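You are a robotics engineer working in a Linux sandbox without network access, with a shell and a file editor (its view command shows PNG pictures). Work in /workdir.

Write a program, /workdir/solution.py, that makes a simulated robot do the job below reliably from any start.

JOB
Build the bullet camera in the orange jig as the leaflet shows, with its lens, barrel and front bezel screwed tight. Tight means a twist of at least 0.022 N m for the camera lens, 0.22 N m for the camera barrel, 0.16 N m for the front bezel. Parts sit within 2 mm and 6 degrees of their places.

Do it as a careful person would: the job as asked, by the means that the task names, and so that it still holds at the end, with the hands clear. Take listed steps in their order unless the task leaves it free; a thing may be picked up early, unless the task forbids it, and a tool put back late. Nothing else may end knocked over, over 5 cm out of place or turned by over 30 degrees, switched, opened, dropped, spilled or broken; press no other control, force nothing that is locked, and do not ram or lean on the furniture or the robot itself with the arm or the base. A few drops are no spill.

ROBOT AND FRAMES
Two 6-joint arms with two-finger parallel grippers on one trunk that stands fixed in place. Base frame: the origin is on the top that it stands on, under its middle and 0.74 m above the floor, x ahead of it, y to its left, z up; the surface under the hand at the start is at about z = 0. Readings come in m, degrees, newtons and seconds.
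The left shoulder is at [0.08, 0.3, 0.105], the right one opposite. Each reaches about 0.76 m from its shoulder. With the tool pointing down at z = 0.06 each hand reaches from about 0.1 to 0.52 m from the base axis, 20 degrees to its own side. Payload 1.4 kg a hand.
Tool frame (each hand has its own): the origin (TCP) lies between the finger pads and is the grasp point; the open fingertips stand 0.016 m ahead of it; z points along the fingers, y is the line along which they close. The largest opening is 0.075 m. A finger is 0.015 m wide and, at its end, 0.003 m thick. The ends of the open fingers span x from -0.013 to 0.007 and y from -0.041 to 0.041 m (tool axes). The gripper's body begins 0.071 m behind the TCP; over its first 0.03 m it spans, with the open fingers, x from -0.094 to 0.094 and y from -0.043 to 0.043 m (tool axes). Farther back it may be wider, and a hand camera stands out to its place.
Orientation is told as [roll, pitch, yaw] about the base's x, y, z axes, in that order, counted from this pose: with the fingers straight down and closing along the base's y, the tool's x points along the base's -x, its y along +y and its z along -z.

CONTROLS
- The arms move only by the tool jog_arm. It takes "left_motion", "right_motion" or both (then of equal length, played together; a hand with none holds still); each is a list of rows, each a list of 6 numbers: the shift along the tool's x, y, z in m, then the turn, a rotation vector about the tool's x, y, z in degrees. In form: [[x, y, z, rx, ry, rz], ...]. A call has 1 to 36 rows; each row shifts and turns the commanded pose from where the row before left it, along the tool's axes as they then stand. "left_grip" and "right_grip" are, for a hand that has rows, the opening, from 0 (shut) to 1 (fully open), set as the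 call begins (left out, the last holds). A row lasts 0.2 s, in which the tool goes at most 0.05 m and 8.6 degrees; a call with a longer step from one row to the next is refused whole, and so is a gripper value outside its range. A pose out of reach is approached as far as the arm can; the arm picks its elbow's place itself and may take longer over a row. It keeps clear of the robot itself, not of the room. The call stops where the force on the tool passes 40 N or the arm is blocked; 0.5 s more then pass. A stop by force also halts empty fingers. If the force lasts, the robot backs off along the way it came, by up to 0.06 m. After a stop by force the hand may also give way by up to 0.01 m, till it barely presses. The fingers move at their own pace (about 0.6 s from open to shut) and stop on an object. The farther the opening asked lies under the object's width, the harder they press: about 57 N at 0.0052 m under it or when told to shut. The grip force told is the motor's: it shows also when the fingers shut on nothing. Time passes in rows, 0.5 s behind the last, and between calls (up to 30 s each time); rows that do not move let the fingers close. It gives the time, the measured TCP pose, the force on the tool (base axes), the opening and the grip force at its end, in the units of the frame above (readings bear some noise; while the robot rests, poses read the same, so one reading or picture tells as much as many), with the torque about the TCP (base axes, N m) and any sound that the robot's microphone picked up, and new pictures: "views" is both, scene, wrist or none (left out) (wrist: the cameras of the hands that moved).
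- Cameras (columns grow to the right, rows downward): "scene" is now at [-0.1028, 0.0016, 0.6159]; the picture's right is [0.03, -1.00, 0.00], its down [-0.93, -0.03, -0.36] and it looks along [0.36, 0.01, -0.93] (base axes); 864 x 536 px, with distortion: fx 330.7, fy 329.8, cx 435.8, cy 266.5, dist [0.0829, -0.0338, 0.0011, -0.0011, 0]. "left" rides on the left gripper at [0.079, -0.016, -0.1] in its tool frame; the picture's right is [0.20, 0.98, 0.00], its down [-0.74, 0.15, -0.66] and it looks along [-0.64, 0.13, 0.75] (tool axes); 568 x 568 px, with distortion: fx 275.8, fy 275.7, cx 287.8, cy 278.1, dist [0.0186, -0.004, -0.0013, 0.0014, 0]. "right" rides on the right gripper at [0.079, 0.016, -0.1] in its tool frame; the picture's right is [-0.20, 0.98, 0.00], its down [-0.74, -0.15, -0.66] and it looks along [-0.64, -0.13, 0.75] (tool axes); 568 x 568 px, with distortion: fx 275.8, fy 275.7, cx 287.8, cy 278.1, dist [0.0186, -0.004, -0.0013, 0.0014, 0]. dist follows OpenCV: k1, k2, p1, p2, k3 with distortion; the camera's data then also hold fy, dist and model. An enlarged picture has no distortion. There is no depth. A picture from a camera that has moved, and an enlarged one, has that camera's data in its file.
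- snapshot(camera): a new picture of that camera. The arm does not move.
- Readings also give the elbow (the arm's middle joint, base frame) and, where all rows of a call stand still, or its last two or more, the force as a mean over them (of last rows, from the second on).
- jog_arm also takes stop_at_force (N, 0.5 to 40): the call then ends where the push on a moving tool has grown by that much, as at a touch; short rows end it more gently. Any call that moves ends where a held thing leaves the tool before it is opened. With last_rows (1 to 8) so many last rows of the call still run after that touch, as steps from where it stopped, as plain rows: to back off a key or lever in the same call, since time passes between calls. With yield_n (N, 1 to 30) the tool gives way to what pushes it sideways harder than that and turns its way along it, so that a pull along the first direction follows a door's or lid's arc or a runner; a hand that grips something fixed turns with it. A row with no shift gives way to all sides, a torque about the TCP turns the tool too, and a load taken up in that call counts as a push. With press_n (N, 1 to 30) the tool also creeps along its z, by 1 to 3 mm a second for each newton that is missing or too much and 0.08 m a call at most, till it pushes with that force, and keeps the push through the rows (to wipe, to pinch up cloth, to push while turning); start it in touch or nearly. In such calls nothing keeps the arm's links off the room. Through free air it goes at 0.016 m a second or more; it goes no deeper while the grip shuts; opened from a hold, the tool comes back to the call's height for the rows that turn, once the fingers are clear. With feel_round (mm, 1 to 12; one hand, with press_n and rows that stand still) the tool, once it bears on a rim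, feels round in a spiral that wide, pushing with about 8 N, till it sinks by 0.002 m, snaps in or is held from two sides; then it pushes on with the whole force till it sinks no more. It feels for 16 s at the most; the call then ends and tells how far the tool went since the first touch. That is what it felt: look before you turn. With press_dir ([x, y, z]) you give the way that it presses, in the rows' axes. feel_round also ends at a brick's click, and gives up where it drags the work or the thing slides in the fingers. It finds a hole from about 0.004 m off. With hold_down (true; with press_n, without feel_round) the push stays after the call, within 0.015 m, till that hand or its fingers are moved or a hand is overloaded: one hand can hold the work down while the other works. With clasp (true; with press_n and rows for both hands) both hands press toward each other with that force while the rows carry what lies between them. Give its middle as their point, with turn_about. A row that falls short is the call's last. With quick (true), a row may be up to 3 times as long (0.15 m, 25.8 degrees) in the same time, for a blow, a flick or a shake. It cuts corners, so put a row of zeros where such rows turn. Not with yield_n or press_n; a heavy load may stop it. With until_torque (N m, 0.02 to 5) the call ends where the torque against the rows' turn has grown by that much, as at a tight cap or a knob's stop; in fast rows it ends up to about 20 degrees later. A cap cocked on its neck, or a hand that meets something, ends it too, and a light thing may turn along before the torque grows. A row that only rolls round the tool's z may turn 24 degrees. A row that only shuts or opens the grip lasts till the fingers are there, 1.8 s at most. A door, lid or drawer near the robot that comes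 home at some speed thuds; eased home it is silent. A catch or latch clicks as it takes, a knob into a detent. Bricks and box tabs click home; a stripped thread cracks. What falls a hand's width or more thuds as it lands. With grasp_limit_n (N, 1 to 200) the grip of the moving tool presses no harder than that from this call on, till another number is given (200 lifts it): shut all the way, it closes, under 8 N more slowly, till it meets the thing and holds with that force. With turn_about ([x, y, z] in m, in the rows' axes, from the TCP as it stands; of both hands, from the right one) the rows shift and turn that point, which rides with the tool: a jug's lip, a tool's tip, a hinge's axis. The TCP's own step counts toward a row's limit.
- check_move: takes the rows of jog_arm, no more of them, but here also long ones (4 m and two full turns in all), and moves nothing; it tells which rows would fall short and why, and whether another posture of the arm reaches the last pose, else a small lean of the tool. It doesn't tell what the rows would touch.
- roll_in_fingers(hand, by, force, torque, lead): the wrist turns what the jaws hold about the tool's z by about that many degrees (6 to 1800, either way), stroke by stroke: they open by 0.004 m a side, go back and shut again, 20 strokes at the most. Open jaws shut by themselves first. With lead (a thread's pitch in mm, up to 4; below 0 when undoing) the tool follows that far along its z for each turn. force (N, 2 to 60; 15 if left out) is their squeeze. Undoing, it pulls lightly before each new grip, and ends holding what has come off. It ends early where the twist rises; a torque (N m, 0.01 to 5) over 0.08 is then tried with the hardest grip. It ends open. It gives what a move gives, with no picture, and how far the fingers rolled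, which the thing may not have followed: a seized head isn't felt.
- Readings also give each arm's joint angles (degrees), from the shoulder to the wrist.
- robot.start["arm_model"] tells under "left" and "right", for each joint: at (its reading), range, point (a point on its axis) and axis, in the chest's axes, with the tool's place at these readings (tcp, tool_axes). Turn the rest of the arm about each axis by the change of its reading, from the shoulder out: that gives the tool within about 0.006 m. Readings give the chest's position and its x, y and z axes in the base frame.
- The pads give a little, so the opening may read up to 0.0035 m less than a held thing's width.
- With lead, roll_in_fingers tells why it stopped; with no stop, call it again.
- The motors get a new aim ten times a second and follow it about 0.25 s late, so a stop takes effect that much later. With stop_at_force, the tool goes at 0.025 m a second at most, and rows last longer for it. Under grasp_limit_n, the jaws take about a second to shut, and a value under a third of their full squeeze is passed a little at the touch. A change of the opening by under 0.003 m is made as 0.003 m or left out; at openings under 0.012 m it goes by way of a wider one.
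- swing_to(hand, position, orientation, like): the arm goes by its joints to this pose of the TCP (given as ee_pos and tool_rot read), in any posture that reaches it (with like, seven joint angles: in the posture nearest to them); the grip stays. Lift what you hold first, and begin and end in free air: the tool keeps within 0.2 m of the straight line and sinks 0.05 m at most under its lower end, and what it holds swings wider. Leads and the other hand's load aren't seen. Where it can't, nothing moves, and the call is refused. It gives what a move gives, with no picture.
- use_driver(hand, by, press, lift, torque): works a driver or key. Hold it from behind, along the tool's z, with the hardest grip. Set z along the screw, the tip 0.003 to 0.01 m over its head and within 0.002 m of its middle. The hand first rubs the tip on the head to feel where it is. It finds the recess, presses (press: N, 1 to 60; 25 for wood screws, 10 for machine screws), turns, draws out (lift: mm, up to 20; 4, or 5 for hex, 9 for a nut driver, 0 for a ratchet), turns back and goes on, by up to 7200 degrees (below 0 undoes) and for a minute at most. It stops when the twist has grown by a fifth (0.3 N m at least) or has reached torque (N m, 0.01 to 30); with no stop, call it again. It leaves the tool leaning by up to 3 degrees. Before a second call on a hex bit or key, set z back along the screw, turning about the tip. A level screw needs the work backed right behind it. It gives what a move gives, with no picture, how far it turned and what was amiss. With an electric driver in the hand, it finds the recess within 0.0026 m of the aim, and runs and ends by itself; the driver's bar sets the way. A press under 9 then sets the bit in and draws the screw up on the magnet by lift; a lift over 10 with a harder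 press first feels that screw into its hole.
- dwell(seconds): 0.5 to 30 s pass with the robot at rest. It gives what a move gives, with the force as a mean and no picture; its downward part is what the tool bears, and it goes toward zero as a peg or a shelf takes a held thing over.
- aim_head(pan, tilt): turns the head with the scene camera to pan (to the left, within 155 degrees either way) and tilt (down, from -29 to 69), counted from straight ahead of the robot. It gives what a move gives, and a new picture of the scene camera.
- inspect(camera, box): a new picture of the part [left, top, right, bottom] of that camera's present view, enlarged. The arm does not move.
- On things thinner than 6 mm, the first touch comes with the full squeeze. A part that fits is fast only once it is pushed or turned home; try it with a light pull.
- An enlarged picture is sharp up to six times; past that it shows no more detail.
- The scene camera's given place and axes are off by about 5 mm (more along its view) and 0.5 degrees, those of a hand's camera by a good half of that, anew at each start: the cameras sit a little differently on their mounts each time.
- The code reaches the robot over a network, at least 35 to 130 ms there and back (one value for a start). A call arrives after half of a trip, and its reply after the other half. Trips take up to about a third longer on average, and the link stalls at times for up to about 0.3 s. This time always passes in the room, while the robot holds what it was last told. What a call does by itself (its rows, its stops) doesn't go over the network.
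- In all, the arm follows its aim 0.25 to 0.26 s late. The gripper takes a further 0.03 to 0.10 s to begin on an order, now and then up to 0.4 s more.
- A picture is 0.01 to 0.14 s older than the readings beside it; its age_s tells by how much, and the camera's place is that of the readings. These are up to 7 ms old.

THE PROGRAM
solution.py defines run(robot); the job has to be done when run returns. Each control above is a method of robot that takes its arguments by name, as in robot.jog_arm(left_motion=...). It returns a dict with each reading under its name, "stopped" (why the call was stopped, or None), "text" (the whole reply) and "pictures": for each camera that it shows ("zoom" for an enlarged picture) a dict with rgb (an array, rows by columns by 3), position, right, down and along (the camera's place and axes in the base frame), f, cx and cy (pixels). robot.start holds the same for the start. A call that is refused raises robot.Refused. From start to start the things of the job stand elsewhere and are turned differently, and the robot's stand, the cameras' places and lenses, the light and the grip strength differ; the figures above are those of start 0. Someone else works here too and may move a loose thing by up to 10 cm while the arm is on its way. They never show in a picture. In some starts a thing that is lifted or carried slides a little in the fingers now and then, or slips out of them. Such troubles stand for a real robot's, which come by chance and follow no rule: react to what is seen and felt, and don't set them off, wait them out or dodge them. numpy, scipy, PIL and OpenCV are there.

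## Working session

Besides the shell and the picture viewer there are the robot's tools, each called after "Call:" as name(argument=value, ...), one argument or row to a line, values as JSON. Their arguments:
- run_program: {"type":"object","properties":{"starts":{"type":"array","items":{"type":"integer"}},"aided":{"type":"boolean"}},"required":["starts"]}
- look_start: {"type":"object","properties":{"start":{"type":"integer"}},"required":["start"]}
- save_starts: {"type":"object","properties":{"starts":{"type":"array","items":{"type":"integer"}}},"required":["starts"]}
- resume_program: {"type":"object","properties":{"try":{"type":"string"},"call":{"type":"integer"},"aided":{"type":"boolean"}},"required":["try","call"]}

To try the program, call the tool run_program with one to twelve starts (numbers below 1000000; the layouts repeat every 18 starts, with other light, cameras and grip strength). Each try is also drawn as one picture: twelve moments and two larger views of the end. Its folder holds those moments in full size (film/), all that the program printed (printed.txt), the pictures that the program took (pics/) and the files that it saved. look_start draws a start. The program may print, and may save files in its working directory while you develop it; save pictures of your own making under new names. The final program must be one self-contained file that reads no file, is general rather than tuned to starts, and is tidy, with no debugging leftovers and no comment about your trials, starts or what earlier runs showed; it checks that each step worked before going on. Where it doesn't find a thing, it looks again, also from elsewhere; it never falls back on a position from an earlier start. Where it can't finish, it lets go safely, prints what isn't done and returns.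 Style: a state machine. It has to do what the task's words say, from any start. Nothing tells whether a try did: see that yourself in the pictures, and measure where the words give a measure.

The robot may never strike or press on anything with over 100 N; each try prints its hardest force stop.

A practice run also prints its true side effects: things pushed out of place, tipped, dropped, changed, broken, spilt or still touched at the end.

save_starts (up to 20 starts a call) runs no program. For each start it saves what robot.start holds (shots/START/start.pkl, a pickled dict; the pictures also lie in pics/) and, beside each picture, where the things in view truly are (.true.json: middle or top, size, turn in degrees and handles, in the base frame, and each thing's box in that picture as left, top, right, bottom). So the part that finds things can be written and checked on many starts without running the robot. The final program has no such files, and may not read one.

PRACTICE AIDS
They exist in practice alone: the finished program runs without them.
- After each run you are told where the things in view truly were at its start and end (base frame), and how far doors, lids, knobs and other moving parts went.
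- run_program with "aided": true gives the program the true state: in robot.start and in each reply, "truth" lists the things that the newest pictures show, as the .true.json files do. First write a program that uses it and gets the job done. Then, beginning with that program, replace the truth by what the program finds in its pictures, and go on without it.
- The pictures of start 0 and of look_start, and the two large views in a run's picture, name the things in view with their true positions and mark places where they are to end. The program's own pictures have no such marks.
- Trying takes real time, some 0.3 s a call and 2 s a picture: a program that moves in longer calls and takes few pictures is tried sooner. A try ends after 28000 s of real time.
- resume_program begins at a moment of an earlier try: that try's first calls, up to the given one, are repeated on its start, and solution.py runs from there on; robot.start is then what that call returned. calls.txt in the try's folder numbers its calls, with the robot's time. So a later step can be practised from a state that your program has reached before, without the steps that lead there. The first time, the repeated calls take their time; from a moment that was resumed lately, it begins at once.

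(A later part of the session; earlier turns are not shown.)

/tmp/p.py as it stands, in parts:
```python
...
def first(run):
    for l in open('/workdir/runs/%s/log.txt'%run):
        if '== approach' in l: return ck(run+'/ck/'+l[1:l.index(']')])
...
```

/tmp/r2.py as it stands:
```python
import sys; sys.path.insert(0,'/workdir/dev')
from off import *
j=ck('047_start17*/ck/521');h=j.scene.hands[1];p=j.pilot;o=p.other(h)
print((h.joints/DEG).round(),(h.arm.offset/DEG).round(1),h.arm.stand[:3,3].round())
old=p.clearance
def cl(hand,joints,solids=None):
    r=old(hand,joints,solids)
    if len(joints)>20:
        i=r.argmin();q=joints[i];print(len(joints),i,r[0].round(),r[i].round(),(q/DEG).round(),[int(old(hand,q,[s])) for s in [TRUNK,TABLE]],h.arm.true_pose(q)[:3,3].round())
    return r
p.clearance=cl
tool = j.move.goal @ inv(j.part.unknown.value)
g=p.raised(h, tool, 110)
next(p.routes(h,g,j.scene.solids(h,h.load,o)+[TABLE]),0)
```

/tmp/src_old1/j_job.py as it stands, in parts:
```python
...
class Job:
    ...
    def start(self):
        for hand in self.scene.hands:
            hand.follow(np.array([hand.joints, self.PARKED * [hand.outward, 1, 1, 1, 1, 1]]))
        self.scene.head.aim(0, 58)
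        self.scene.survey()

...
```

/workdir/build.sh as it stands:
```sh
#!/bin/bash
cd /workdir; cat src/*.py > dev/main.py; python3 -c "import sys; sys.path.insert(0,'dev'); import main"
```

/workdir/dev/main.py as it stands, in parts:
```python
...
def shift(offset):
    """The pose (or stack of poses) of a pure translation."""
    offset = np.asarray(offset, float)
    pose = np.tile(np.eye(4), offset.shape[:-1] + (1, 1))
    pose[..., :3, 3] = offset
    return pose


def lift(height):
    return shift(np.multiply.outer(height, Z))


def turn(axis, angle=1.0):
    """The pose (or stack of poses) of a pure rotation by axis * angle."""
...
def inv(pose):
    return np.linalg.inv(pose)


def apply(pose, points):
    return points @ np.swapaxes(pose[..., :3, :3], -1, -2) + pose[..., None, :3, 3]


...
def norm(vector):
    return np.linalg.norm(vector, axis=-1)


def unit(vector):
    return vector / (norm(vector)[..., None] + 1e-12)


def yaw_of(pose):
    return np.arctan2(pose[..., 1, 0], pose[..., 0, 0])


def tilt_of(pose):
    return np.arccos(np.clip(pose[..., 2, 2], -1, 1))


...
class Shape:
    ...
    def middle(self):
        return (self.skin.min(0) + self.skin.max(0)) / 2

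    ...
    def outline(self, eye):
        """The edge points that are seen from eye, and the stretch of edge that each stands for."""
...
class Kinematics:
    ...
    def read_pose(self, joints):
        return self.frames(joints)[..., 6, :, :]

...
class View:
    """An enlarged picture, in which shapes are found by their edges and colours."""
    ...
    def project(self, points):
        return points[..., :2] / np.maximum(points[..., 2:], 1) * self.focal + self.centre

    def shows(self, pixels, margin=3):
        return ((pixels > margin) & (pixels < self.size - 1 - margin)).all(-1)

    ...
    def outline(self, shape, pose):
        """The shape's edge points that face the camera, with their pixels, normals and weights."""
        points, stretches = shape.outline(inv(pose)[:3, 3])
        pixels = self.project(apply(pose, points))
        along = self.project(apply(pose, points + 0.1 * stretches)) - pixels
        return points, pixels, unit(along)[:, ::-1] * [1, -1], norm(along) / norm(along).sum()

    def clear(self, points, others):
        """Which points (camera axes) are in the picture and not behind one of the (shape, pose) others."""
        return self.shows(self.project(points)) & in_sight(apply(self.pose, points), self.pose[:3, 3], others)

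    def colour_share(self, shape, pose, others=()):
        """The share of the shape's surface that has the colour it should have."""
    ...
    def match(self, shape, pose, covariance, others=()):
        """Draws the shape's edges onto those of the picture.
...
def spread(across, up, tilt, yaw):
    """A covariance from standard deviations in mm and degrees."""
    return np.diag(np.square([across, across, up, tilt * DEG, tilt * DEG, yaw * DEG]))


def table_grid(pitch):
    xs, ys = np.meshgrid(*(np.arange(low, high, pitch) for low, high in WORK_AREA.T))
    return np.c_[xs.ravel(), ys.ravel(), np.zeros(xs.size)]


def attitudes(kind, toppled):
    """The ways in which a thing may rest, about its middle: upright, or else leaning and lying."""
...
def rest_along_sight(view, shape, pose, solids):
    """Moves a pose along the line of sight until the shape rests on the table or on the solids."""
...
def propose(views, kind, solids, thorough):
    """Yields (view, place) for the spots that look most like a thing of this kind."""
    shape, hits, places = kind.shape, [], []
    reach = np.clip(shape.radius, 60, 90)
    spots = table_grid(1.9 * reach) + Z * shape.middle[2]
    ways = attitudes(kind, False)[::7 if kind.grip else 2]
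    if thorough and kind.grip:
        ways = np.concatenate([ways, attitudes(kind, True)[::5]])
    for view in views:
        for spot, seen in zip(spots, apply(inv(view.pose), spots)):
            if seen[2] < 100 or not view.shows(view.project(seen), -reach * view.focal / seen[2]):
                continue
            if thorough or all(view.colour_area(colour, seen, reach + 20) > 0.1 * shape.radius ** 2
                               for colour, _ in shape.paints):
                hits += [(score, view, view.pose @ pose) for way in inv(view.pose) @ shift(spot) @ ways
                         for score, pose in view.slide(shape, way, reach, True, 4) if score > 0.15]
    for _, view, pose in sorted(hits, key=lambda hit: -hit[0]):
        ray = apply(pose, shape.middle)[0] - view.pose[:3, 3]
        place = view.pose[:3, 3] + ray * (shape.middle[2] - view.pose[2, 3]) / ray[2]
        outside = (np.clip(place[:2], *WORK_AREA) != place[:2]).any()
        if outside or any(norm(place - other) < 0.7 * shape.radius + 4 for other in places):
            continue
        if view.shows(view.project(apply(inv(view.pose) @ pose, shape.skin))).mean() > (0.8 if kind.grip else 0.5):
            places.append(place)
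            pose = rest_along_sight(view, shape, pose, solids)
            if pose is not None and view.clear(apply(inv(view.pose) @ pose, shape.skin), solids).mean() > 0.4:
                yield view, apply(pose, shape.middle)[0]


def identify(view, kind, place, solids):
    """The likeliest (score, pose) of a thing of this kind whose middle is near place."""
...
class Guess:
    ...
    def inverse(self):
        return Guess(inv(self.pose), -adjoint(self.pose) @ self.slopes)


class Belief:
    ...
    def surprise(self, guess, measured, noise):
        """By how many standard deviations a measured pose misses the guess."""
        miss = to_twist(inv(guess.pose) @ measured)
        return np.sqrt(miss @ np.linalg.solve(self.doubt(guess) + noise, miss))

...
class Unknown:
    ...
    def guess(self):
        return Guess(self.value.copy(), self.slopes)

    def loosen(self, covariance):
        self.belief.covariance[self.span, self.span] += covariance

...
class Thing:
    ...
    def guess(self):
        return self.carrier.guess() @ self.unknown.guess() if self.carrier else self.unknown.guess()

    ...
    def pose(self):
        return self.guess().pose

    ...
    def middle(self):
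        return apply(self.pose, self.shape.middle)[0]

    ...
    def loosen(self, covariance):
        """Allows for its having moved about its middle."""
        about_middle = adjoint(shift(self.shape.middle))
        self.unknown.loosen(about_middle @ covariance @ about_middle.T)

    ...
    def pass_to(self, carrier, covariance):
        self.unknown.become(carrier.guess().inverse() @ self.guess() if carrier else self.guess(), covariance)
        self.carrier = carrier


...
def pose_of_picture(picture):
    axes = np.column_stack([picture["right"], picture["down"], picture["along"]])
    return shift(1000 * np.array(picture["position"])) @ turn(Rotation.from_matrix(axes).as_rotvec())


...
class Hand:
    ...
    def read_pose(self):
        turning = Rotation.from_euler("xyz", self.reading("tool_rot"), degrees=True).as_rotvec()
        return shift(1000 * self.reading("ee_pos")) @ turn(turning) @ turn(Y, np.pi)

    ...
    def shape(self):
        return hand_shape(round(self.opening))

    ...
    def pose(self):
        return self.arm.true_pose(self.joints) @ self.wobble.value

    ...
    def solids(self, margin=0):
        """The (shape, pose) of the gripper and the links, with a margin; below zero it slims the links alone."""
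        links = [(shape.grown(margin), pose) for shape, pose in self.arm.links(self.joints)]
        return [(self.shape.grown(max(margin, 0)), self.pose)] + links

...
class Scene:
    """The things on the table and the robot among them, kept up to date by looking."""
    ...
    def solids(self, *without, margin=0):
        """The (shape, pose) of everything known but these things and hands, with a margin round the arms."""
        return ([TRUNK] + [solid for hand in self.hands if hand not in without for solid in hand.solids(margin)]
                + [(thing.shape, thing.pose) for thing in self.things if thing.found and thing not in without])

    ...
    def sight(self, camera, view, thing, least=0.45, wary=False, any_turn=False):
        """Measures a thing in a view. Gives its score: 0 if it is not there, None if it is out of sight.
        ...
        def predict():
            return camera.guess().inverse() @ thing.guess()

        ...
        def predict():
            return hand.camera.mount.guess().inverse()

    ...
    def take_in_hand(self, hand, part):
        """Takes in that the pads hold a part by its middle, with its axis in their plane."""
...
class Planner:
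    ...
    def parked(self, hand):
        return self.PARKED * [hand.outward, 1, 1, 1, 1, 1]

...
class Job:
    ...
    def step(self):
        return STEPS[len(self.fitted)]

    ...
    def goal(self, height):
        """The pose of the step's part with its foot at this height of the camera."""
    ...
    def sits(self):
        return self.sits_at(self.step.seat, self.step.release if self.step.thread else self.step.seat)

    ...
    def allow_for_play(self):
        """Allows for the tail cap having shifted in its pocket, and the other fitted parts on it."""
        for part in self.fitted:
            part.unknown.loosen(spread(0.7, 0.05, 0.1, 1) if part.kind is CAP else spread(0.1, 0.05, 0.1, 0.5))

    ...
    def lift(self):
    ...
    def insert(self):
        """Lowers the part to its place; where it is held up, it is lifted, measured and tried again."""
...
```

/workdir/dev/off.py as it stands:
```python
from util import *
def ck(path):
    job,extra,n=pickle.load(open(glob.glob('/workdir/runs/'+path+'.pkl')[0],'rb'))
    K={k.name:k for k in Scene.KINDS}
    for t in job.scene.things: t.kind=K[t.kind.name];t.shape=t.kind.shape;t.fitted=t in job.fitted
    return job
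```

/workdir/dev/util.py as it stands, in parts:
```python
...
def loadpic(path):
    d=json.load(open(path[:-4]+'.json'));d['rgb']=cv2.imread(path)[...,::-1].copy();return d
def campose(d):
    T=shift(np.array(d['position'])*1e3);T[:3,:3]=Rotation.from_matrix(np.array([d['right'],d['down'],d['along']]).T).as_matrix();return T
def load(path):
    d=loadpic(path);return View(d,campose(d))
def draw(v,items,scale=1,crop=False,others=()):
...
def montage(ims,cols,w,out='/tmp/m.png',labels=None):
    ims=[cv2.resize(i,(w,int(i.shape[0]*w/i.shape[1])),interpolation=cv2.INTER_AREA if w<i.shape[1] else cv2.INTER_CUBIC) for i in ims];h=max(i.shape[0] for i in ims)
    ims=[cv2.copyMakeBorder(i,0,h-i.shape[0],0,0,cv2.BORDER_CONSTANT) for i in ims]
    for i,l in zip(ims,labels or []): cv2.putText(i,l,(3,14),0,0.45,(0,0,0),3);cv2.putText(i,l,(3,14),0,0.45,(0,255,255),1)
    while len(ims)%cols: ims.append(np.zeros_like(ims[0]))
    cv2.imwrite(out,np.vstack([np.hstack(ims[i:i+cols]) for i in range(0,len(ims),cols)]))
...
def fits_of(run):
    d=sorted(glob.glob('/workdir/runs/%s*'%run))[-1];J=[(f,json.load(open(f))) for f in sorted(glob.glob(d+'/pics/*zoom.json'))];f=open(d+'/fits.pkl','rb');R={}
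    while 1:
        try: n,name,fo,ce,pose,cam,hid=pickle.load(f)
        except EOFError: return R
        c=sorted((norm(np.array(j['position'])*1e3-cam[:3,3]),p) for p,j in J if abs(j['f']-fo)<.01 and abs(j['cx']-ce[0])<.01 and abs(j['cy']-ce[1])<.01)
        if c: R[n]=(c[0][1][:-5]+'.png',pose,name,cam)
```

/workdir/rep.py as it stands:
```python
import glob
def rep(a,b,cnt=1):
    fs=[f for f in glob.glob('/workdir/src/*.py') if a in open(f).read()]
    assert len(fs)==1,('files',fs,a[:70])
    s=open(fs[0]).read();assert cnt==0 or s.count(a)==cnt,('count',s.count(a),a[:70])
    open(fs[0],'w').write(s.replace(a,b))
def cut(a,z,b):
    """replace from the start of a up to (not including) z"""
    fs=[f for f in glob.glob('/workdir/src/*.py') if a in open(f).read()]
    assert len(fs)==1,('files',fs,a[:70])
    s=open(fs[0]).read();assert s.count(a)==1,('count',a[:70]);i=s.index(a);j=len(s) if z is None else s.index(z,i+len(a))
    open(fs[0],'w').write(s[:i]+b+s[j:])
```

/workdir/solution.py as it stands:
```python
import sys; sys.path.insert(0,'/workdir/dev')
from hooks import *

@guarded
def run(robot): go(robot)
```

```bash
cd /workdir; cat > /tmp/r.py <<'E'
import sys; sys.path.insert(0,'/workdir/dev')
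from off import *
RUN='/workdir/runs/057_start103'
def picmap(run):
    calls=[int(l.split()[0]) for l in open(f'{run}/calls.txt') if 'inspect' in l]
    pics=sorted(glob.glob(f'{run}/pics/*_zoom.png'),key=lambda p:int(os.path.basename(p).split('_')[0]))
    return dict(zip(calls[-len(pics):],pics))
PM=picmap(RUN)
def mounts():
    s=pickle.load(open(glob.glob('/workdir/shots/103/start.pkl')[0],'rb'));M={}
    for side in 'left','right':
        T=shift(1000*np.array(s[side+'_ee_pos']))@turn(Rotation.from_euler('xyz',s[side+'_tool_rot'],degrees=True).as_rotvec())@turn(Y,np.pi)
        M[side]=inv(T)@pose_of_picture(s['pictures'][side])
    return M
def at(j,call,side,width=None):
    d=loadpic(PM[call])
    if side=='s': return j.scene.head.camera,View(d,j.scene.head.camera.guess().pose)
    h=j.scene.hands[side=='r'];T=campose(d)@inv(M[h.side]);R=j.scene.link.readings
    R[h.side+'_ee_pos']=T[:3,3]/1e3;R[h.side+'_tool_rot']=Rotation.from_matrix((T@turn(Y,-np.pi))[:3,:3]).as_euler('xyz',degrees=True)
    if width: R[h.side+'_width']=width/1e3
    h.aim=h.read_pose;h.wobble.loosen(.3*h.WOBBLE)
    return h.camera,View(d,h.camera.guess().pose)
def P(T): return '%s t%.1f y%.1f'%(T[:3,3].round(1),tilt_of(T)/DEG,yaw_of(T)/DEG)
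old=Scene._measure
def _m(s,view,shape,predict,others,*a):
    fit,noise=old(s,view,shape,predict,others,*a);g=predict()
    print('     fit s%.2f v%.2f m%.1f'%(fit.score,fit.share_seen,s.belief.surprise(g,fit.pose,noise)),(apply(fit.pose,shape.middle)-apply(g.pose,shape.middle))[0].round(1),P(view.pose@fit.pose),'SLID' if len(a)>1 else '');return fit,noise
Scene._measure=_m
M=mounts()
E
ls shots | tr '\n' ' '; ls runs/058_start103/ck | sort -n | tr '\n' ' '; python3 - <<'E'
import json,glob,os
run='/workdir/runs/057_start103'
calls=[int(l.split()[0]) for l in open(f'{run}/calls.txt') if 'inspect' in l]
pics=sorted(glob.glob(f'{run}/pics/*_zoom.json'),key=lambda p:int(os.path.basename(p).split('_')[0]))
for c,p in zip(calls,pics):
    if 425<c<482: j=json.load(open(p));print(c,[round(1e3*v) for v in j['position']],j['along'],j['down'])
E
```

```text
0 1 10 11 12 13 14 15 16 17 2 3 4 5 6 7 8 9 27.pkl 47.pkl 67.pkl 72.pkl 83.pkl 89.pkl 98.pkl 101.pkl 106.pkl 115.pkl 121.pkl 134.pkl 137.pkl 142.pkl 154.pkl 162.pkl 182.pkl 185.pkl 192.pkl 204.pkl 210.pkl 229.pkl 232.pkl 237.pkl 248.pkl 252.pkl 272.pkl 275.pkl 282.pkl 295.pkl 301.pkl 318.pkl 321.pkl 328.pkl 350.pkl 355.pkl 366.pkl 372.pkl 384.pkl 387.pkl 441.pkl 444.pkl 449.pkl 460.pkl 466.pkl 478.pkl 481.pkl 486.pkl 498.pkl 504.pkl 516.pkl 519.pkl 526.pkl 541.pkl 547.pkl 564.pkl 567.pkl 574.pkl 576.pkl 578.pkl 585.pkl 596.pkl 602.pkl 617.pkl 620.pkl 628.pkl 639.pkl 645.pkl 674.pkl 677.pkl 731.pkl 734.pkl 739.pkl 751.pkl 757.pkl 770.pkl 773.pkl 828.pkl 831.pkl 429 [256, 56, 144] [0.6861, 0.1177, -0.7179] [0.717, 0.0577, 0.6948]
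432 [250, 52, 128] [0.7144, 0.1249, -0.6886] [0.6881, 0.0533, 0.7236]
443 [250, 52, 133] [0.7248, 0.1275, -0.6771] [0.6782, 0.0414, 0.7338]
446 [259, -92, 224] [0.1717, 0.7348, -0.6561] [0.202, 0.6257, 0.7535]
450 [258, -92, 199] [0.1751, 0.7357, -0.6544] [0.2051, 0.6228, 0.755]
451 [38, 90, 160] [0.7298, -0.6714, -0.1292] [0.2241, 0.0563, 0.973]
456 [259, -92, 196] [0.1726, 0.7356, -0.6551] [0.2098, 0.6223, 0.7541]
464 [258, -92, 224] [0.171, 0.7398, -0.6507] [0.2105, 0.6178, 0.7576]
465 [38, 90, 160] [0.7299, -0.6714, -0.1286] [0.2238, 0.057, 0.973]
473 [164, -9, 174] [0.5155, 0.5294, -0.6738] [0.2724, 0.6442, 0.7147]
474 [164, -9, 174] [0.5155, 0.5293, -0.6738] [0.2724, 0.6443, 0.7146]
475 [164, -9, 174] [0.5155, 0.5293, -0.6739] [0.2724, 0.6443, 0.7146]
476 [164, -9, 174] [0.5155, 0.5292, -0.6739] [0.2724, 0.6444, 0.7145]
477 [164, -9, 174] [0.5155, 0.5292, -0.6739] [0.2724, 0.6444, 0.7145]
478 [164, -9, 174] [0.5155, 0.5292, -0.6739] [0.2724, 0.6444, 0.7145]
479 [164, -9, 174] [0.5155, 0.5292, -0.6739] [0.2724, 0.6444, 0.7145]
480 [164, -9, 174] [0.5155, 0.5292, -0.674] [0.2724, 0.6444, 0.7145]
```

Call:
save_starts(
  starts=[103],
)

```text
shots/103: start.pkl, pics/000_scene.true.json, pics/000_right.true.json, pics/000_left.true.json
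```

```bash
cd /tmp; cat > r1.py <<'E'
from r import *
j=ck('058_start103/ck/449');s=j.scene;p=j.part;h=j.hand;S=s.the(SENSOR)
def see(call,side,*things,w=None,**k):
    c,v=at(j,call,side,w)
    for t in things: r=s.sight(c,v,t,**k);print(call,t.kind.name,r and round(r,2),P(t.pose))
see(432,'r',p,w=18)
c,v=at(j,443,'r',9)
p.unknown.value[:]=lift(22.5)@p.unknown.value
s.take_in_hand(h,p);print(p.unknown.value)
see(443,'r',p,least=.35)
see(446,'r',S,p,least=.35)
see(450,'r',S,p,least=.35)
see(451,'l',S,p,least=.35)
see(456,'r',S,p,least=.35)
h.load=None;fall=(inv(j.goal(j.step.seat))@p.pose)[2,3]
p.pass_to(j.fitted[0],spread(.7,5,1.5,1.5));p.unknown.value[:]=lift(-fall)@p.unknown.value;j.allow_for_play()
see(464,'r',S,p,w=18,least=.5)
see(465,'l',S,p,least=.5)
print(j.sits(),P(inv(j.goal(j.step.seat))@p.pose))
E
time python3 r1.py
```

```text
     fit s0.81 v1.00 m3.8 [ 1.5  0.1 -1.9] [344.2  68.8   1.5] t0.4 y-0.0 
432 nylon spacer 0.81 [346.6  67.9  -0.1] t0.0 y-0.0
[[-0.94 -0.33 -0.13  3.21]
 [-0.33  0.94 -0.    0.05]
 [ 0.12  0.04 -0.99 18.6 ]
 [ 0.    0.    0.    1.  ]]
     fit s0.86 v0.65 m1.2 [-0.3 -0.6 -1.2] [345.6  66.9  22.7] t0.4 y-0.0 
443 nylon spacer 0.86 [346.2  67.1  22.3] t0.2 y-0.0
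     fit s0.68 v0.67 m1.6 [-0.4  1.   0.8] [286.  -17.1  63.3] t0.1 y86.2 
446 sensor board 0.68 [285.4 -18.2  63. ] t0.1 y86.4
     fit s0.82 v0.65 m0.5 [-0.1 -0.   0. ] [287.9  -2.6 116.9] t0.5 y67.8 
446 nylon spacer 0.82 [287.9  -2.6 116.9] t0.6 y67.8
     fit s0.70 v0.72 m2.7 [-0.9 -0.  -0.7] [286.  -18.9  63.5] t0.4 y86.0 
450 sensor board 0.7 [285.4 -18.2  63. ] t0.2 y86.3
     fit s0.84 v0.51 m0.3 [-0.  -0.   0.2] [286.7  -2.   92. ] t0.5 y67.5 
450 nylon spacer 0.84 [286.7  -2.1  92.2] t0.5 y67.5
     fit s0.73 v0.75 m2.9 [ 0.3 -2.2 -1.1] [284.2 -17.1  61. ] t0.7 y85.4 
451 sensor board 0.73 [285.4 -18.2  63. ] t0.1 y86.2
     fit s0.60 v0.22 m0.7 [ 0.1 -0.4 -0.2] [286.6  -1.8  91.8] t0.6 y67.5 
451 nylon spacer 0.6 [286.8  -1.9  91.8] t0.5 y67.5
     fit s0.70 v0.70 m2.0 [-0.6 -0.3 -0.1] [285.9 -18.6  62.9] t0.2 y86.0 
456 sensor board 0.7 [285.4 -18.2  63. ] t0.1 y86.2
     fit s0.84 v0.52 m0.7 [-0.   0.1 -1.6] [286.7  -2.3  90.2] t1.1 y67.4 
456 nylon spacer 0.84 [286.9  -1.1  89.1] t0.3 y67.4
     fit s0.71 v0.68 m0.4 [ 0.2 -0.2  0.2] [285.1 -18.1  62.8] t0.2 y86.2 
464 sensor board 0.71 [285.2 -18.1  63. ] t0.1 y86.2
464 nylon spacer None [286.7  -1.1  64.8] t0.3 y67.4
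     fit s0.76 v0.71 m0.9 [-0.1  0.1 -0.3] [284.9 -17.9  63.2] t0.4 y86.0 
465 sensor board 0.76 [285.2 -18.1  63. ] t0.1 y86.1
     fit s0.66 v0.86 m0.7 [-1.5 -0.  -2.8] [283.7  -0.2  65.4] t0.2 y67.6 
465 nylon spacer 0.66 [286.6  -1.4  64.3] t0.1 y67.4
True [ 0.2  0.4 -0.5] t0.2 y160.8
real	0m3.771s
user	0m3.980s
sys	0m0.163s
```

```bash
cd /tmp; cat >> r1.py <<'E'
c,v=at(j,473,'r',18);print('true px',v.project(apply(inv(v.pose),p.middle)),v.size/2)
for dz in (-10,-5,0,5): print(dz,v.project(apply(inv(v.pose),p.middle+dz*Z)).round(),[v.project(apply(inv(v.pose),p.middle+dz*w)).round() for w in (X,Y)])
c,v=at(j,464,'r',18);pr=(c.guess().inverse()@p.guess()).pose;pts,_,_,l=v.outline(p.shape,pr);print('share',l[v.clear(apply(pr,pts),s.solids(p))].sum())
E
python3 r1.py | tail -6
```

```text
true px [[303.43 389.24]] [284. 284.]
-10 [[375. 328.]] [array([[372., 337.]]), array([[195., 282.]])]
-5 [[340. 358.]] [array([[337., 364.]]), array([[250., 337.]])]
0 [[303. 389.]] [array([[303., 389.]]), array([[303., 389.]])]
5 [[265. 422.]] [array([[271., 414.]]), array([[354., 440.]])]
share 0.0
```

```bash
cd /tmp; python3 - <<'E'
s=open('r1.py').read()
s=s[:s.index("see(465")]
s+='''
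import copy as cp
rng=np.random.default_rng(0)
base=pickle.dumps((j.scene.belief.covariance,[u.value for u in j.scene.belief.unknowns]))
om=View.match
def mm(v,sh,*a):
    f=om(v,sh,*a)
    if sh is p.shape: print('   m s%.2f v%.2f'%(f.score,f.share_seen),P(v.pose@f.pose))
    return f
View.match=mm
for i in range(10):
    C,V=pickle.loads(base);s.belief.covariance=C
    for u,val in zip(s.belief.unknowns,V): u.value[:]=val
    p.unknown.value[:]=p.unknown.value@shift(rng.normal(0,.4,3))
    c,v=at(j,465,'l');v.random=rng;s.sight(c,v,S,least=.5);r=s.sight(c,v,p,least=.5);print(i,r,P(p.pose))
'''
open('r2.py','w').write(s)
E
python3 r2.py | tail -62 | grep -v "fit s"
```

```text
464 sensor board 0.71 [285.2 -18.1  63. ] t0.1 y86.2
464 nylon spacer None [286.7  -1.1  64.8] t0.3 y67.4
   m s0.66 v0.86 [283.7  -0.2  65.4] t0.2 y67.6
   m s0.00 v0.00 [284.5  -0.1  49.3] t0.3 y67.4
   m s0.66 v0.86 [283.6  -0.2  65.4] t0.3 y67.6
0 0.6593110563472493 [286.6  -1.4  64.3] t0.1 y67.4
   m s0.67 v0.86 [283.7  -0.2  65.4] t0.2 y67.5
   m s0.00 v0.00 [284.2   0.   49.1] t0.3 y67.4
   m s0.66 v0.87 [283.5  -0.2  65.4] t0.3 y67.5
1 0.6677731714784083 [286.3  -1.3  64.4] t0.1 y67.4
   m s0.67 v0.86 [283.7  -0.2  65.4] t0.2 y67.6
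   m s0.00 v0.00 [284.7  -0.5  49.8] t0.3 y67.4
   m s0.66 v0.87 [283.6  -0.2  65.4] t0.3 y67.6
2 0.6672823715313818 [287.1  -1.6  64.1] t0.1 y67.4
   m s0.67 v0.85 [283.7  -0.2  65.4] t0.3 y67.6
   m s0.00 v0.00 [284.4   0.1  49.4] t0.3 y67.4
   m s0.67 v0.86 [283.7  -0.2  65.4] t0.2 y67.5
3 0.6731842242389968 [286.6  -1.4  64.3] t0.2 y67.4
   m s0.67 v0.86 [283.7  -0.2  65.4] t0.3 y67.5
   m s0.00 v0.00 [284.1   0.1  49.2] t0.3 y67.4
   m s0.66 v0.86 [283.6  -0.2  65.4] t0.3 y67.5
4 0.6661583088939 [286.2  -1.2  64.5] t0.1 y67.4
   m s0.66 v0.86 [283.6  -0.2  65.4] t0.3 y67.6
   m s0.00 v0.00 [284.4  -0.3  48.9] t0.3 y67.4
   m s0.66 v0.86 [283.6  -0.2  65.4] t0.3 y67.6
5 0.6615679704820531 [286.5  -1.4  64.3] t0.1 y67.4
   m s0.65 v0.86 [283.6  -0.2  65.4] t0.3 y67.6
   m s0.00 v0.00 [284.   -0.3  49.1] t0.3 y67.4
   m s0.67 v0.86 [283.7  -0.2  65.4] t0.3 y67.6
6 0.6527636669401632 [286.4  -1.3  64.4] t0.1 y67.4
   m s0.66 v0.86 [283.6  -0.2  65.4] t0.3 y67.6
   m s0.00 v0.00 [284.6  -0.   49.5] t0.3 y67.4
   m s0.66 v0.87 [283.6  -0.2  65.4] t0.3 y67.6
7 0.6633191276766047 [286.5  -1.4  64.3] t0.1 y67.4
   m s0.66 v0.86 [283.7  -0.2  65.4] t0.3 y67.6
   m s0.00 v0.00 [284.6  -0.2  48.7] t0.3 y67.4
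   m s0.66 v0.86 [283.6  -0.2  65.4] t0.3 y67.6
8 0.663153499516522 [286.9  -1.5  64.2] t0.2 y67.4
   m s0.67 v0.86 [283.7  -0.2  65.4] t0.3 y67.5
   m s0.00 v0.00 [284.8  -0.5  49. ] t0.3 y67.4
   m s0.66 v0.86 [283.7  -0.2  65.4] t0.3 y67.6
9 0.6704922741118678 [286.7  -1.5  64.3] t0.1 y67.3
```

```bash
cd /workdir; cat > /tmp/st.py <<'E'
import re,glob,numpy as np,collections
D=collections.defaultdict(list)
for f in sorted(glob.glob('runs/04[4-9]*/log.txt')+glob.glob('runs/05*/log.txt')):
    st=None;L=open(f).read().split('\n');cur=[]
    for l in L:
        m=re.match(r'\[(\d+)\] == (\w+) (\d+) (.*?) [lr] \d+s',l)
        if m:
            if st:
                for c in cur: D[(st,c[0],m[2] in('grasp','seated','lift','carry'))].append(c[1:])
            st,part,cur=m[2],m[4],[]
        m=re.match(r'\[(\d+)\]\s+see (\w) (.*?) (ok|NO) s([\d.]+) v([\d.]+) m([\d.]+)',l)
        if m and m[3]==part and m[2]!='s': cur.append((m[3],float(m[5]),float(m[6]),float(m[7]),f[5:16]+':'+m[1]))
for k in sorted(D):
    if k[0] in('approach','check'):
        a=np.array([d[:3] for d in D[k]]);mer=.35+(a[:,0]-.35)*np.sqrt(a[:,1])
        print(k,len(a),'s',np.percentile(a[:,0],[0,10,50]).round(2),'v',np.percentile(a[:,1],[0,10,50]).round(2),'merit',np.percentile(mer,[0,10,50]).round(2),'m',a[:,2].max())
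E
python3 /tmp/st.py; ls -d runs/04[4-9]* runs/05* | wc -l
```

```text
('approach', 'brass spacer', False) 33 s [0.06 0.52 0.82] v [0.19 0.71 0.91] merit [0.07 0.46 0.79] m 11.7
('approach', 'brass spacer', True) 69 s [0.71 0.77 0.81] v [0.93 1.   1.  ] merit [0.71 0.77 0.81] m 1.7
('approach', 'camera barrel', True) 27 s [0.67 0.78 0.82] v [1. 1. 1.] merit [0.67 0.78 0.82] m 1.4
('approach', 'camera lens', False) 2 s [0.02 0.09 0.38] v [1. 1. 1.] merit [0.02 0.09 0.38] m 1.4
('approach', 'camera lens', True) 49 s [0.69 0.74 0.83] v [0.95 1.   1.  ] merit [0.68 0.74 0.83] m 1.9
('approach', 'diode ring', False) 4 s [0.77 0.78 0.85] v [0.99 0.99 1.  ] merit [0.77 0.78 0.85] m 77.0
('approach', 'diode ring', True) 27 s [0.79 0.83 0.86] v [0.97 0.98 1.  ] merit [0.79 0.82 0.86] m 1.1
('approach', 'front bezel', False) 2 s [0.12 0.18 0.42] v [0.67 0.7  0.83] merit [0.12 0.17 0.38] m 8.3
('approach', 'front bezel', True) 30 s [0.63 0.67 0.7 ] v [1. 1. 1.] merit [0.63 0.67 0.7 ] m 2.1
('approach', 'lens hood', False) 1 s [0.91 0.91 0.91] v [0.9 0.9 0.9] merit [0.88 0.88 0.88] m 3.0
('approach', 'lens hood', True) 32 s [0.75 0.78 0.82] v [0.32 0.93 1.  ] merit [0.71 0.77 0.82] m 4.2
('approach', 'nylon spacer', False) 6 s [0.02 0.04 0.35] v [0.63 0.78 1.  ] merit [0.02 0.04 0.36] m 8.8
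('approach', 'nylon spacer', True) 63 s [0.72 0.78 0.83] v [0.86 1.   1.  ] merit [0.72 0.78 0.83] m 8.8
('approach', 'power board', False) 12 s [0.66 0.68 0.72] v [1. 1. 1.] merit [0.66 0.68 0.72] m 0.9
('approach', 'power board', True) 32 s [0.71 0.72 0.76] v [1. 1. 1.] merit [0.71 0.72 0.76] m 1.3
('approach', 'sealing ring', False) 1 s [0.67 0.67 0.67] v [0.78 0.78 0.78] merit [0.63 0.63 0.63] m 5.7
('approach', 'sealing ring', True) 35 s [0.76 0.78 0.83] v [0.9  0.92 0.93] merit [0.74 0.76 0.81] m 1.9
('approach', 'sensor board', False) 2 s [0.08 0.15 0.4 ] v [0.92 0.93 0.96] merit [0.09 0.15 0.41] m 25.8
('approach', 'sensor board', True) 34 s [0.69 0.74 0.79] v [0.94 0.95 0.97] merit [0.69 0.73 0.78] m 1.7
('approach', 'tail cap', False) 13 s [0.02 0.12 0.45] v [0.59 0.73 0.98] merit [0.02 0.13 0.43] m 48.0
('approach', 'tail cap', True) 35 s [0.68 0.69 0.72] v [1. 1. 1.] merit [0.68 0.69 0.72] m 2.2
('check', 'brass spacer', False) 2 s [0.33 0.36 0.49] v [0.44 0.48 0.65] merit [0.34 0.37 0.48] m 11.6
('check', 'brass spacer', True) 117 s [0.53 0.63 0.7 ] v [0.24 0.37 0.63] merit [0.47 0.56 0.62] m 3.2
('check', 'camera barrel', True) 77 s [0.63 0.7  0.8 ] v [0.81 0.99 1.  ] merit [0.63 0.69 0.8 ] m 3.5
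('check', 'camera lens', True) 84 s [0.67 0.72 0.82] v [0.68 0.86 1.  ] merit [0.63 0.7  0.81] m 2.1
('check', 'diode ring', True) 51 s [0.61 0.7  0.8 ] v [0.76 0.77 0.83] merit [0.58 0.66 0.76] m 1.3
('check', 'front bezel', True) 78 s [0.62 0.67 0.72] v [0.54 0.88 1.  ] merit [0.62 0.66 0.72] m 4.6
('check', 'lens hood', False) 2 s [0.22 0.25 0.37] v [0.32 0.36 0.51] merit [0.28 0.3  0.38] m 12.4
('check', 'lens hood', True) 59 s [0.65 0.69 0.78] v [0.64 0.69 0.77] merit [0.6  0.64 0.72] m 3.2
('check', 'nylon spacer', True) 66 s [0.49 0.62 0.78] v [0.16 0.23 0.61] merit [0.42 0.49 0.69] m 2.3
('check', 'power board', True) 60 s [0.62 0.65 0.7 ] v [0.87 0.88 0.92] merit [0.61 0.64 0.68] m 2.0
('check', 'sealing ring', False) 4 s [0.39 0.44 0.58] v [0.3  0.39 0.62] merit [0.37 0.42 0.54] m 6.4
('check', 'sealing ring', True) 61 s [0.41 0.66 0.71] v [0.51 0.59 0.62] merit [0.4  0.59 0.64] m 4.0
('check', 'sensor board', True) 56 s [0.64 0.69 0.75] v [0.86 0.87 0.93] merit [0.62 0.67 0.73] m 2.3
('check', 'tail cap', True) 64 s [0.58 0.62 0.68] v [0.69 0.94 0.98] merit [0.57 0.61 0.68] m 5.2
63
```

```bash
cd /tmp; cat > r3.py <<'E'
from r import *
j=ck('058_start103/ck/567');s=j.scene;p=s.the(HOOD);print(P(p.pose),P(s.the(LEAFLET).pose))
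true=p.middle
l=s.hands[0];T=l.arm.read_pose(j.pilot.parked(l));R=s.link.readings
R['left_ee_pos']=T[:3,3]/1e3;R['left_tool_rot']=Rotation.from_matrix((T@turn(Y,-np.pi))[:3,:3]).as_euler('xyz',degrees=True)
c,v=at(j,1191,'r',33);solids=s.solids(p,margin=-15)
pl=[x for _,x in islice(propose([v],HOOD,solids,True),12)];print(np.round(pl))
print(np.round([x for _,x in islice(propose([v],HOOD,solids,False),12)]))
for call in range(1192,1200):
    c,v=at(j,call,'r',33)
    x=min(pl,key=lambda x:norm(v.project(apply(inv(v.pose),x))[0]-v.size/2))
    sc,T=identify(v,HOOD,x,solids);print(call,x.round(),round(sc,2),sc and P(T))
sc,T=identify(v,HOOD,true,solids);print(sc,P(T))
E
time python3 r3.py
```

```text
[350.3  -7.7   0.1] t0.7 y0.0 [614.   59.4   0. ] t0.0 y-92.4
[[ 508.  -62.   15.]
 [ 508. -146.   20.]
 [ 492.  -34.   13.]
 [ 345.  -10.    9.]
 [ 575. -148.   14.]
 [ 510.  -84.   21.]
 [ 532. -144.   14.]
 [ 495.  -74.   13.]
 [ 356.   -5.   13.]
 [ 506.  -18.   12.]
 [ 523.  234.   19.]
 [ 499.  115.   13.]]
[[345. -10.   9.]
 [346. -29.   9.]
 [506. -70.  14.]
 [356.  12.   9.]]
1192 [495. -74.  13.] 0.28 [491.2 -59.7  21.6] t107.9 y24.9
1193 [ 508. -146.   20.] 0.35 [ 505.2 -140.8   26.1] t96.7 y9.2
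1194 [ 575. -148.   14.] 0.33 [ 581.5 -139.7   25.9] t106.3 y-2.4
1195 [508. -62.  15.] 0.55 [506.3 -52.8  24.6] t103.3 y27.9
1196 [495. -74.  13.] 0.28 [491.1 -59.8  21.7] t107.9 y24.8
1197 [506. -18.  12.] 0.38 [516.1 -27.7  18.1] t87.4 y-142.0
1198 [506. -18.  12.] 0.4 [516.1 -27.7  18.1] t87.3 y-142.1
1199 [356.  -5.  13.] 0.96 [350.6  -7.9   1.1] t0.2 y-0.0
0.958065446536677 [350.6  -7.9   1.1] t0.2 y-0.0
real	0m4.479s
user	0m4.035s
sys	0m0.108s
```

```bash
cd /tmp; cat > r4.py <<'E'
exec(open('r3.py').read().split('c,v=at(j,1191')[0])
c,v=at(j,1195,'r',33);solids=s.solids(p,margin=-15)
sc,T=identify(v,HOOD,np.array([508.,-62,15]),solids);r=rest_along_sight(v,p.shape,T,solids);p.put(T if r is None else r,spread(8,2.5,4,5));s.sight(c,v,p,least=.35)
ims=[]
for call in 1202,1207,1212,1217,1222,1227:
    c,v=at(j,call,'r',33);p.loosen(spread(2,2,1,2));print(call,v.project(apply(inv(v.pose),p.middle)).round(),s.sight(c,v,p),P(p.pose),gap(p.shape,p.pose,solids+[TABLE]),v.colour_share(p.shape,inv(v.pose)@p.pose,solids));ims.append(draw(v,[(p.shape,inv(v.pose)@p.pose)],1,False,solids))
montage(ims,6,300)
E
time python3 r4.py
```

```text
[350.3  -7.7   0.1] t0.7 y0.0 [614.   59.4   0. ] t0.0 y-92.4
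     fit s0.73 v1.00 m0.2 [-0.   0.1 -1.5] [506.3 -52.8  24.6] t103.3 y27.9 
     fit s0.57 v0.63 m9.0 [ 3.  16.6 -9.2] [502.2 -55.3  42.9] t106.3 y19.4 
1202 [[418. 339.]] 0.5673771149327065 [503.6 -54.   41.9] t106.3 y19.6 10.703952401785799 0.8888888888888888
     fit s0.75 v0.61 m5.5 [10.9  4.  -0.2] [505.  -42.6  43.5] t102.0 y19.7 
1207 [[319. 373.]] 0.7511842242842602 [504.5 -43.1  43.9] t102.0 y19.7 11.58284937216277 0.8095238095238095
     fit s0.34 v0.68 m7.5 [ 12.  -10.3  -3.1] [511.2 -29.8  36.3] t103.4 y12.8 
1212 [[269. 438.]] 0 [504.5 -43.1  43.9] t102.0 y19.7 11.58284937216277 0.7272727272727273
     fit s0.33 v0.79 m6.1 [ 14.9 -13.3   1.1] [516.3 -31.7  32.5] t106.8 y15.9 
1217 [[206. 476.]] 0 [504.5 -43.1  43.9] t102.0 y19.7 11.58284937216277 0.5555555555555556
     fit s0.79 v0.51 m3.4 [-4.8  9.7  3.8] [513.2 -43.3  51.2] t103.2 y22.0 
1222 [[454. 439.]] 0.7852508825949017 [512.2 -43.5  51.5] t103.0 y21.4 8.33957419072307 0.7857142857142857
     fit s0.43 v0.25 m3.4 [-2.9 12.3 -6.9] [503.8 -45.6  62.5] t100.8 y19.5 
1227 [[381. 562.]] 0 [512.2 -43.5  51.5] t103.0 y21.4 8.33957419072307 1.0
real	0m1.670s
user	0m2.245s
sys	0m0.068s
```

View /tmp/m.png

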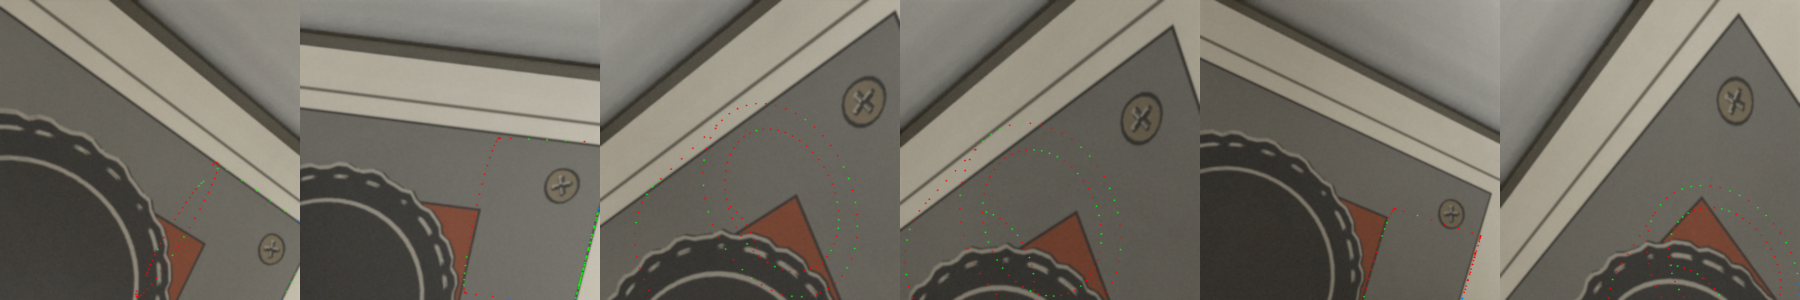

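```bash
cd /workdir; python3 - <<'E'
from rep import *
# --- proposals: finer grid for near cameras
cut('''    shape, hits, places = kind.shape, [], []
    reach = np.clip(shape.radius, 60, 90)''','''            if thorough or all(view.colour_area''','''    shape, hits, places = kind.shape, [], []
    ways = attitudes(kind, False)[::7 if kind.grip else 2]
    if thorough and kind.grip:
        ways = np.concatenate([ways, attitudes(kind, True)[::5]])
    for view in views:
        # The lower the camera, the sooner a thing looks otherwise from spot to spot.
        height = max(view.pose[2, 3], 200)
        reach = np.clip(shape.radius, 60, 90) * min(1, height / 550)
        spots = table_grid(1.9 * reach) + Z * shape.middle[2]
        for spot, seen in zip(spots, apply(inv(view.pose), spots)):
            if not 80 < seen[2] < 2.3 * height or not view.shows(view.project(seen), -reach * view.focal / seen[2]):
                continue
''')
E
./build.sh; cat > /tmp/b1.py <<'E'
import sys; sys.path.insert(0,'/tmp')
from p import *
import importlib.util
sp=importlib.util.spec_from_file_location('old','/workdir/runs/057_start103/solution.py');old=importlib.util.module_from_spec(sp);sys.modules['old']=old;sp.loader.exec_module(old)
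cv2.setNumThreads(1)
res=[]
for run in sys.argv[1:]:
    j=first(run);s=j.scene;F=fits_of(run);done=set()
    for n,(path,pose,name,cam) in F.items():
        if name not in('jig','peg board','ribbed board') or cam[2,3]>500 or path in done or len(done)>=10: continue
        done.add(path);v=View(loadpic(path),cam)
        for t in j.loose:
            solids=s.solids(t,*s.hands)
            if not t.found or v.clear(apply(inv(cam)@t.pose,t.shape.skin),solids).mean()<.95: continue
            r=[]
            for mod in old,main:
              for th in False,True:
                t0=time.time();pl=[x for _,x in islice(mod.propose([v],t.kind,solids,th),8)]
                k=[i for i,x in enumerate(pl) if norm(np.cross(unit(x-cam[:3,3]),x-t.middle))<6+t.shape.radius/6];r.append(k[0] if k else 9)
            res.append(r)
            if max(r)>1: print(run,n,t.kind.name,round(v.focal),r,'%.1fs'%(time.time()-t0),flush=True)
res=np.array(res);print(len(res),(res==0).mean(0),(res<3).mean(0),(res<8).mean(0))
E
ls -d runs/048*; cd /tmp; (timeout 280 python3 b1.py 048_start54 048_start56 048_start58 > b1a.out 2>&1 &); timeout 280 python3 b1.py 048_start55 048_start57 048_start60; cat b1a.out
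```

```text
runs/048_start54
runs/048_start55
runs/048_start56
runs/048_start57
runs/048_start58
runs/048_start59
runs/048_start60
runs/048_start61
runs/048_start62
runs/048_start63
runs/048_start69
runs/048_start71
048_start55 35 brass spacer 493 [9, 9, 9, 9] 1.3s
048_start55 35 nylon spacer 493 [9, 9, 9, 9] 1.6s
048_start55 37 sealing ring 421 [0, 0, 0, 2] 1.1s
048_start55 37 diode ring 421 [0, 3, 0, 4] 2.4s
048_start55 37 sensor board 421 [0, 0, 0, 3] 1.5s
048_start57 35 front bezel 481 [9, 9, 0, 0] 0.7s
048_start57 36 sealing ring 426 [9, 0, 0, 0] 0.9s
048_start57 37 diode ring 418 [0, 2, 0, 1] 3.7s
048_start57 37 front bezel 418 [6, 9, 4, 9] 2.1s
048_start57 37 sensor board 418 [9, 9, 9, 9] 1.8s
048_start57 38 nylon spacer 612 [2, 2, 0, 0] 1.0s
048_start57 40 front bezel 400 [9, 9, 9, 9] 3.1s
048_start57 40 sensor board 400 [9, 9, 9, 9] 1.7s
048_start57 40 brass spacer 400 [9, 5, 9, 9] 4.0s
048_start57 40 nylon spacer 400 [9, 9, 9, 9] 3.7s
048_start57 44 sensor board 534 [0, 5, 0, 6] 1.5s
048_start60 40 diode ring 476 [0, 2, 0, 6] 2.5s
048_start60 40 front bezel 476 [9, 9, 0, 0] 1.9s
048_start60 40 sensor board 476 [9, 9, 9, 9] 1.8s
048_start60 40 brass spacer 476 [9, 9, 9, 9] 2.9s
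048_start60 42 front bezel 538 [0, 3, 0, 2] 1.8s
53 [0.72 0.6  0.79 0.6 ] [0.75 0.72 0.81 0.74] [0.77 0.79 0.83 0.81]
048_start54 38 camera lens 436 [9, 0, 9, 0] 3.3s
048_start54 38 brass spacer 436 [6, 9, 9, 9] 2.6s
048_start54 38 brass spacer 436 [9, 9, 0, 0] 2.4s
048_start54 39 power board 449 [0, 2, 0, 0] 1.1s
048_start54 39 lens hood 449 [9, 9, 9, 9] 1.3s
048_start54 39 camera lens 449 [9, 9, 9, 9] 2.4s
048_start54 39 brass spacer 449 [9, 9, 1, 0] 2.3s
048_start54 39 brass spacer 449 [9, 9, 9, 9] 2.1s
048_start54 40 diode ring 440 [0, 7, 0, 9] 3.4s
048_start54 40 power board 440 [0, 2, 0, 0] 1.9s
048_start54 40 lens hood 440 [9, 9, 9, 9] 2.1s
048_start54 40 nylon spacer 440 [9, 9, 9, 9] 2.3s
048_start54 40 nylon spacer 440 [9, 9, 9, 9] 2.4s
048_start54 43 sealing ring 359 [9, 9, 9, 9] 1.5s
048_start54 43 diode ring 359 [9, 9, 9, 9] 4.0s
048_start54 43 front bezel 359 [0, 9, 9, 9] 1.8s
048_start54 43 power board 359 [4, 9, 2, 9] 3.9s
048_start54 43 lens hood 359 [9, 9, 9, 9] 3.3s
048_start54 43 nylon spacer 359 [9, 9, 3, 9] 4.2s
048_start54 43 nylon spacer 359 [9, 9, 9, 9] 2.3s
048_start54 44 camera lens 624 [1, 1, 2, 0] 1.2s
048_start54 45 camera lens 468 [0, 9, 0, 0] 2.5s
048_start56 39 camera barrel 428 [7, 9, 9, 9] 4.5s
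048_start56 39 sensor board 428 [0, 7, 0, 0] 2.8s
048_start56 39 nylon spacer 428 [9, 9, 9, 9] 2.2s
048_start56 41 diode ring 404 [0, 3, 0, 5] 5.5s
```

```bash
cd /tmp; sed -i "s/if max(r)>1: print(run,n,t.kind.name,round(v.focal),r,/if min(r[2:])>1: print(run,n,t.kind.name,round(v.focal),r,round(cam[2,3]),apply(inv(cam),t.middle)[0].round(),t.middle.round(),round(tilt_of(t.pose)\/DEG),/; s/for mod in old,main:/for mod in main,:/; s/            r=\[\]/            r=[0,0]/" b1.py;  (timeout 280 python3 b1.py 048_start54 048_start56 048_start58 > b1a.out 2>&1 &); timeout 280 python3 b1.py 048_start55 048_start57 048_start60 048_start61; sleep 20; cat b1a.out
```

```text
048_start55 35 brass spacer 493 [0, 0, 9, 9] 235 [-126. -176.  193.] [269.  -6.   6.] 0 2.6s
048_start55 35 nylon spacer 493 [0, 0, 9, 9] 235 [-132.   12.  231.] [336. 173.   7.] 3 3.0s
048_start57 37 front bezel 418 [0, 0, 4, 9] 193 [ 60.  72. 343.] [447.  34.   7.] 1 2.3s
048_start57 37 sensor board 418 [0, 0, 9, 9] 193 [ 89. 104. 374.] [499.  27.  13.] 19 2.3s
048_start57 40 front bezel 400 [0, 0, 9, 9] 228 [-16. -37. 386.] [447.  34.   7.] 1 1.6s
048_start57 40 sensor board 400 [0, 0, 9, 9] 228 [-42.  -2. 417.] [499.  27.  13.] 19 1.7s
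048_start57 40 brass spacer 400 [0, 0, 9, 9] 228 [-160.  -14.  340.] [ 488. -114.    6.] 1 2.3s
048_start57 40 nylon spacer 400 [0, 0, 9, 9] 228 [ -98. -139.  161.] [ 264. -152.    7.] 2 2.1s
048_start60 40 sensor board 476 [0, 0, 9, 9] 237 [-54. -94. 217.] [301.  -2.   7.] 1 1.0s
048_start60 40 brass spacer 476 [0, 0, 9, 9] 237 [-109.  -47.  233.] [354. -53.   6.] 1 1.3s
048_start54 38 brass spacer 436 [0, 0, 9, 9] 224 [-211.  -78.  235.] [ 160. -237.    6.] 1 7.2s
048_start54 39 lens hood 449 [0, 0, 9, 9] 222 [-98.  18. 361.] [146. -48.   9.] 1 5.1s
048_start54 39 camera lens 449 [0, 0, 9, 9] 222 [ 93. 144. 620.] [ 295. -360.   10.] 91 4.3s
048_start54 39 brass spacer 449 [0, 0, 9, 9] 222 [-98.  62. 428.] [ 134. -127.    6.] 1 5.0s
048_start54 40 lens hood 440 [0, 0, 9, 9] 201 [-94.  36. 249.] [146. -48.   9.] 1 5.1s
048_start54 40 nylon spacer 440 [0, 0, 9, 9] 201 [ 49.  32. 299.] [295. -17.   7.] 4 4.6s
048_start54 40 nylon spacer 440 [0, 0, 9, 9] 201 [150.  86. 377.] [426. -60.   8.] 5 3.2s
048_start54 43 sealing ring 359 [0, 0, 9, 9] 235 [186.   2. 404.] [238. 195.  18.] 0 1.5s
048_start54 43 diode ring 359 [0, 0, 9, 9] 235 [111. -21. 362.] [264. 111.  20.] 0 3.6s
048_start54 43 front bezel 359 [0, 0, 9, 9] 235 [-156. -108.  238.] [ 370. -178.    7.] 1 1.8s
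048_start54 43 power board 359 [0, 0, 2, 9] 235 [157. -61. 304.] [184.  86.  20.] 1 2.5s
048_start54 43 lens hood 359 [0, 0, 9, 9] 235 [  99. -139.  205.] [146. -48.   9.] 1 2.4s
048_start54 43 nylon spacer 359 [0, 0, 3, 9] 235 [  5. -71. 303.] [295. -17.   7.] 4 2.7s
048_start54 43 nylon spacer 359 [0, 0, 9, 9] 235 [-123.  -39.  343.] [426. -60.   8.] 5 2.1s
048_start56 39 camera barrel 428 [0, 0, 9, 9] 246 [-90.  42. 440.] [ 379. -236.   33.] 1 3.5s
048_start56 39 nylon spacer 428 [0, 0, 9, 9] 246 [-52.  60. 514.] [ 454. -267.    7.] 1 1.5s
048_start56 41 sensor board 404 [0, 0, 9, 9] 195 [-70.  32. 242.] [296.  48.  24.] 0 1.7s
048_start56 41 nylon spacer 404 [0, 0, 9, 9] 195 [ 46. 106. 368.] [481.  55.   7.] 3 1.9s
nylon spacer 400 [9, 2, 5, 1] 5.2s
048_start56 46 front bezel 525 [1, 2, 0, 6] 2.0s
Traceback (most recent call last):
  File "/tmp/b1.py", line 8, in <module>
    j=first(run);s=j.scene;F=fits_of(run);done=set()
                   ^^^^^^^
AttributeError: 'NoneType' object has no attribute 'scene'
```

```bash
cd /tmp; cat > b2.py <<'E'
import sys; sys.path.insert(0,'/tmp')
from p import *
ims=[];lab=[]
for run,n in ('048_start55',35),('048_start57',37),('048_start60',40),('048_start54',38),('048_start54',39),('048_start54',40),('048_start54',43),('048_start56',39):
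    j=first(run);path,pose,name,cam=fits_of(run)[n];v=View(loadpic(path),cam)
    ims.append(draw(v,[(t.shape,inv(cam)@t.pose) for t in j.loose if apply(inv(cam),t.middle)[0,2]>50]));lab.append(run+' %d'%n)
montage(ims,4,450,labels=lab)
E
python3 b2.py
```

```text
(no output)
```

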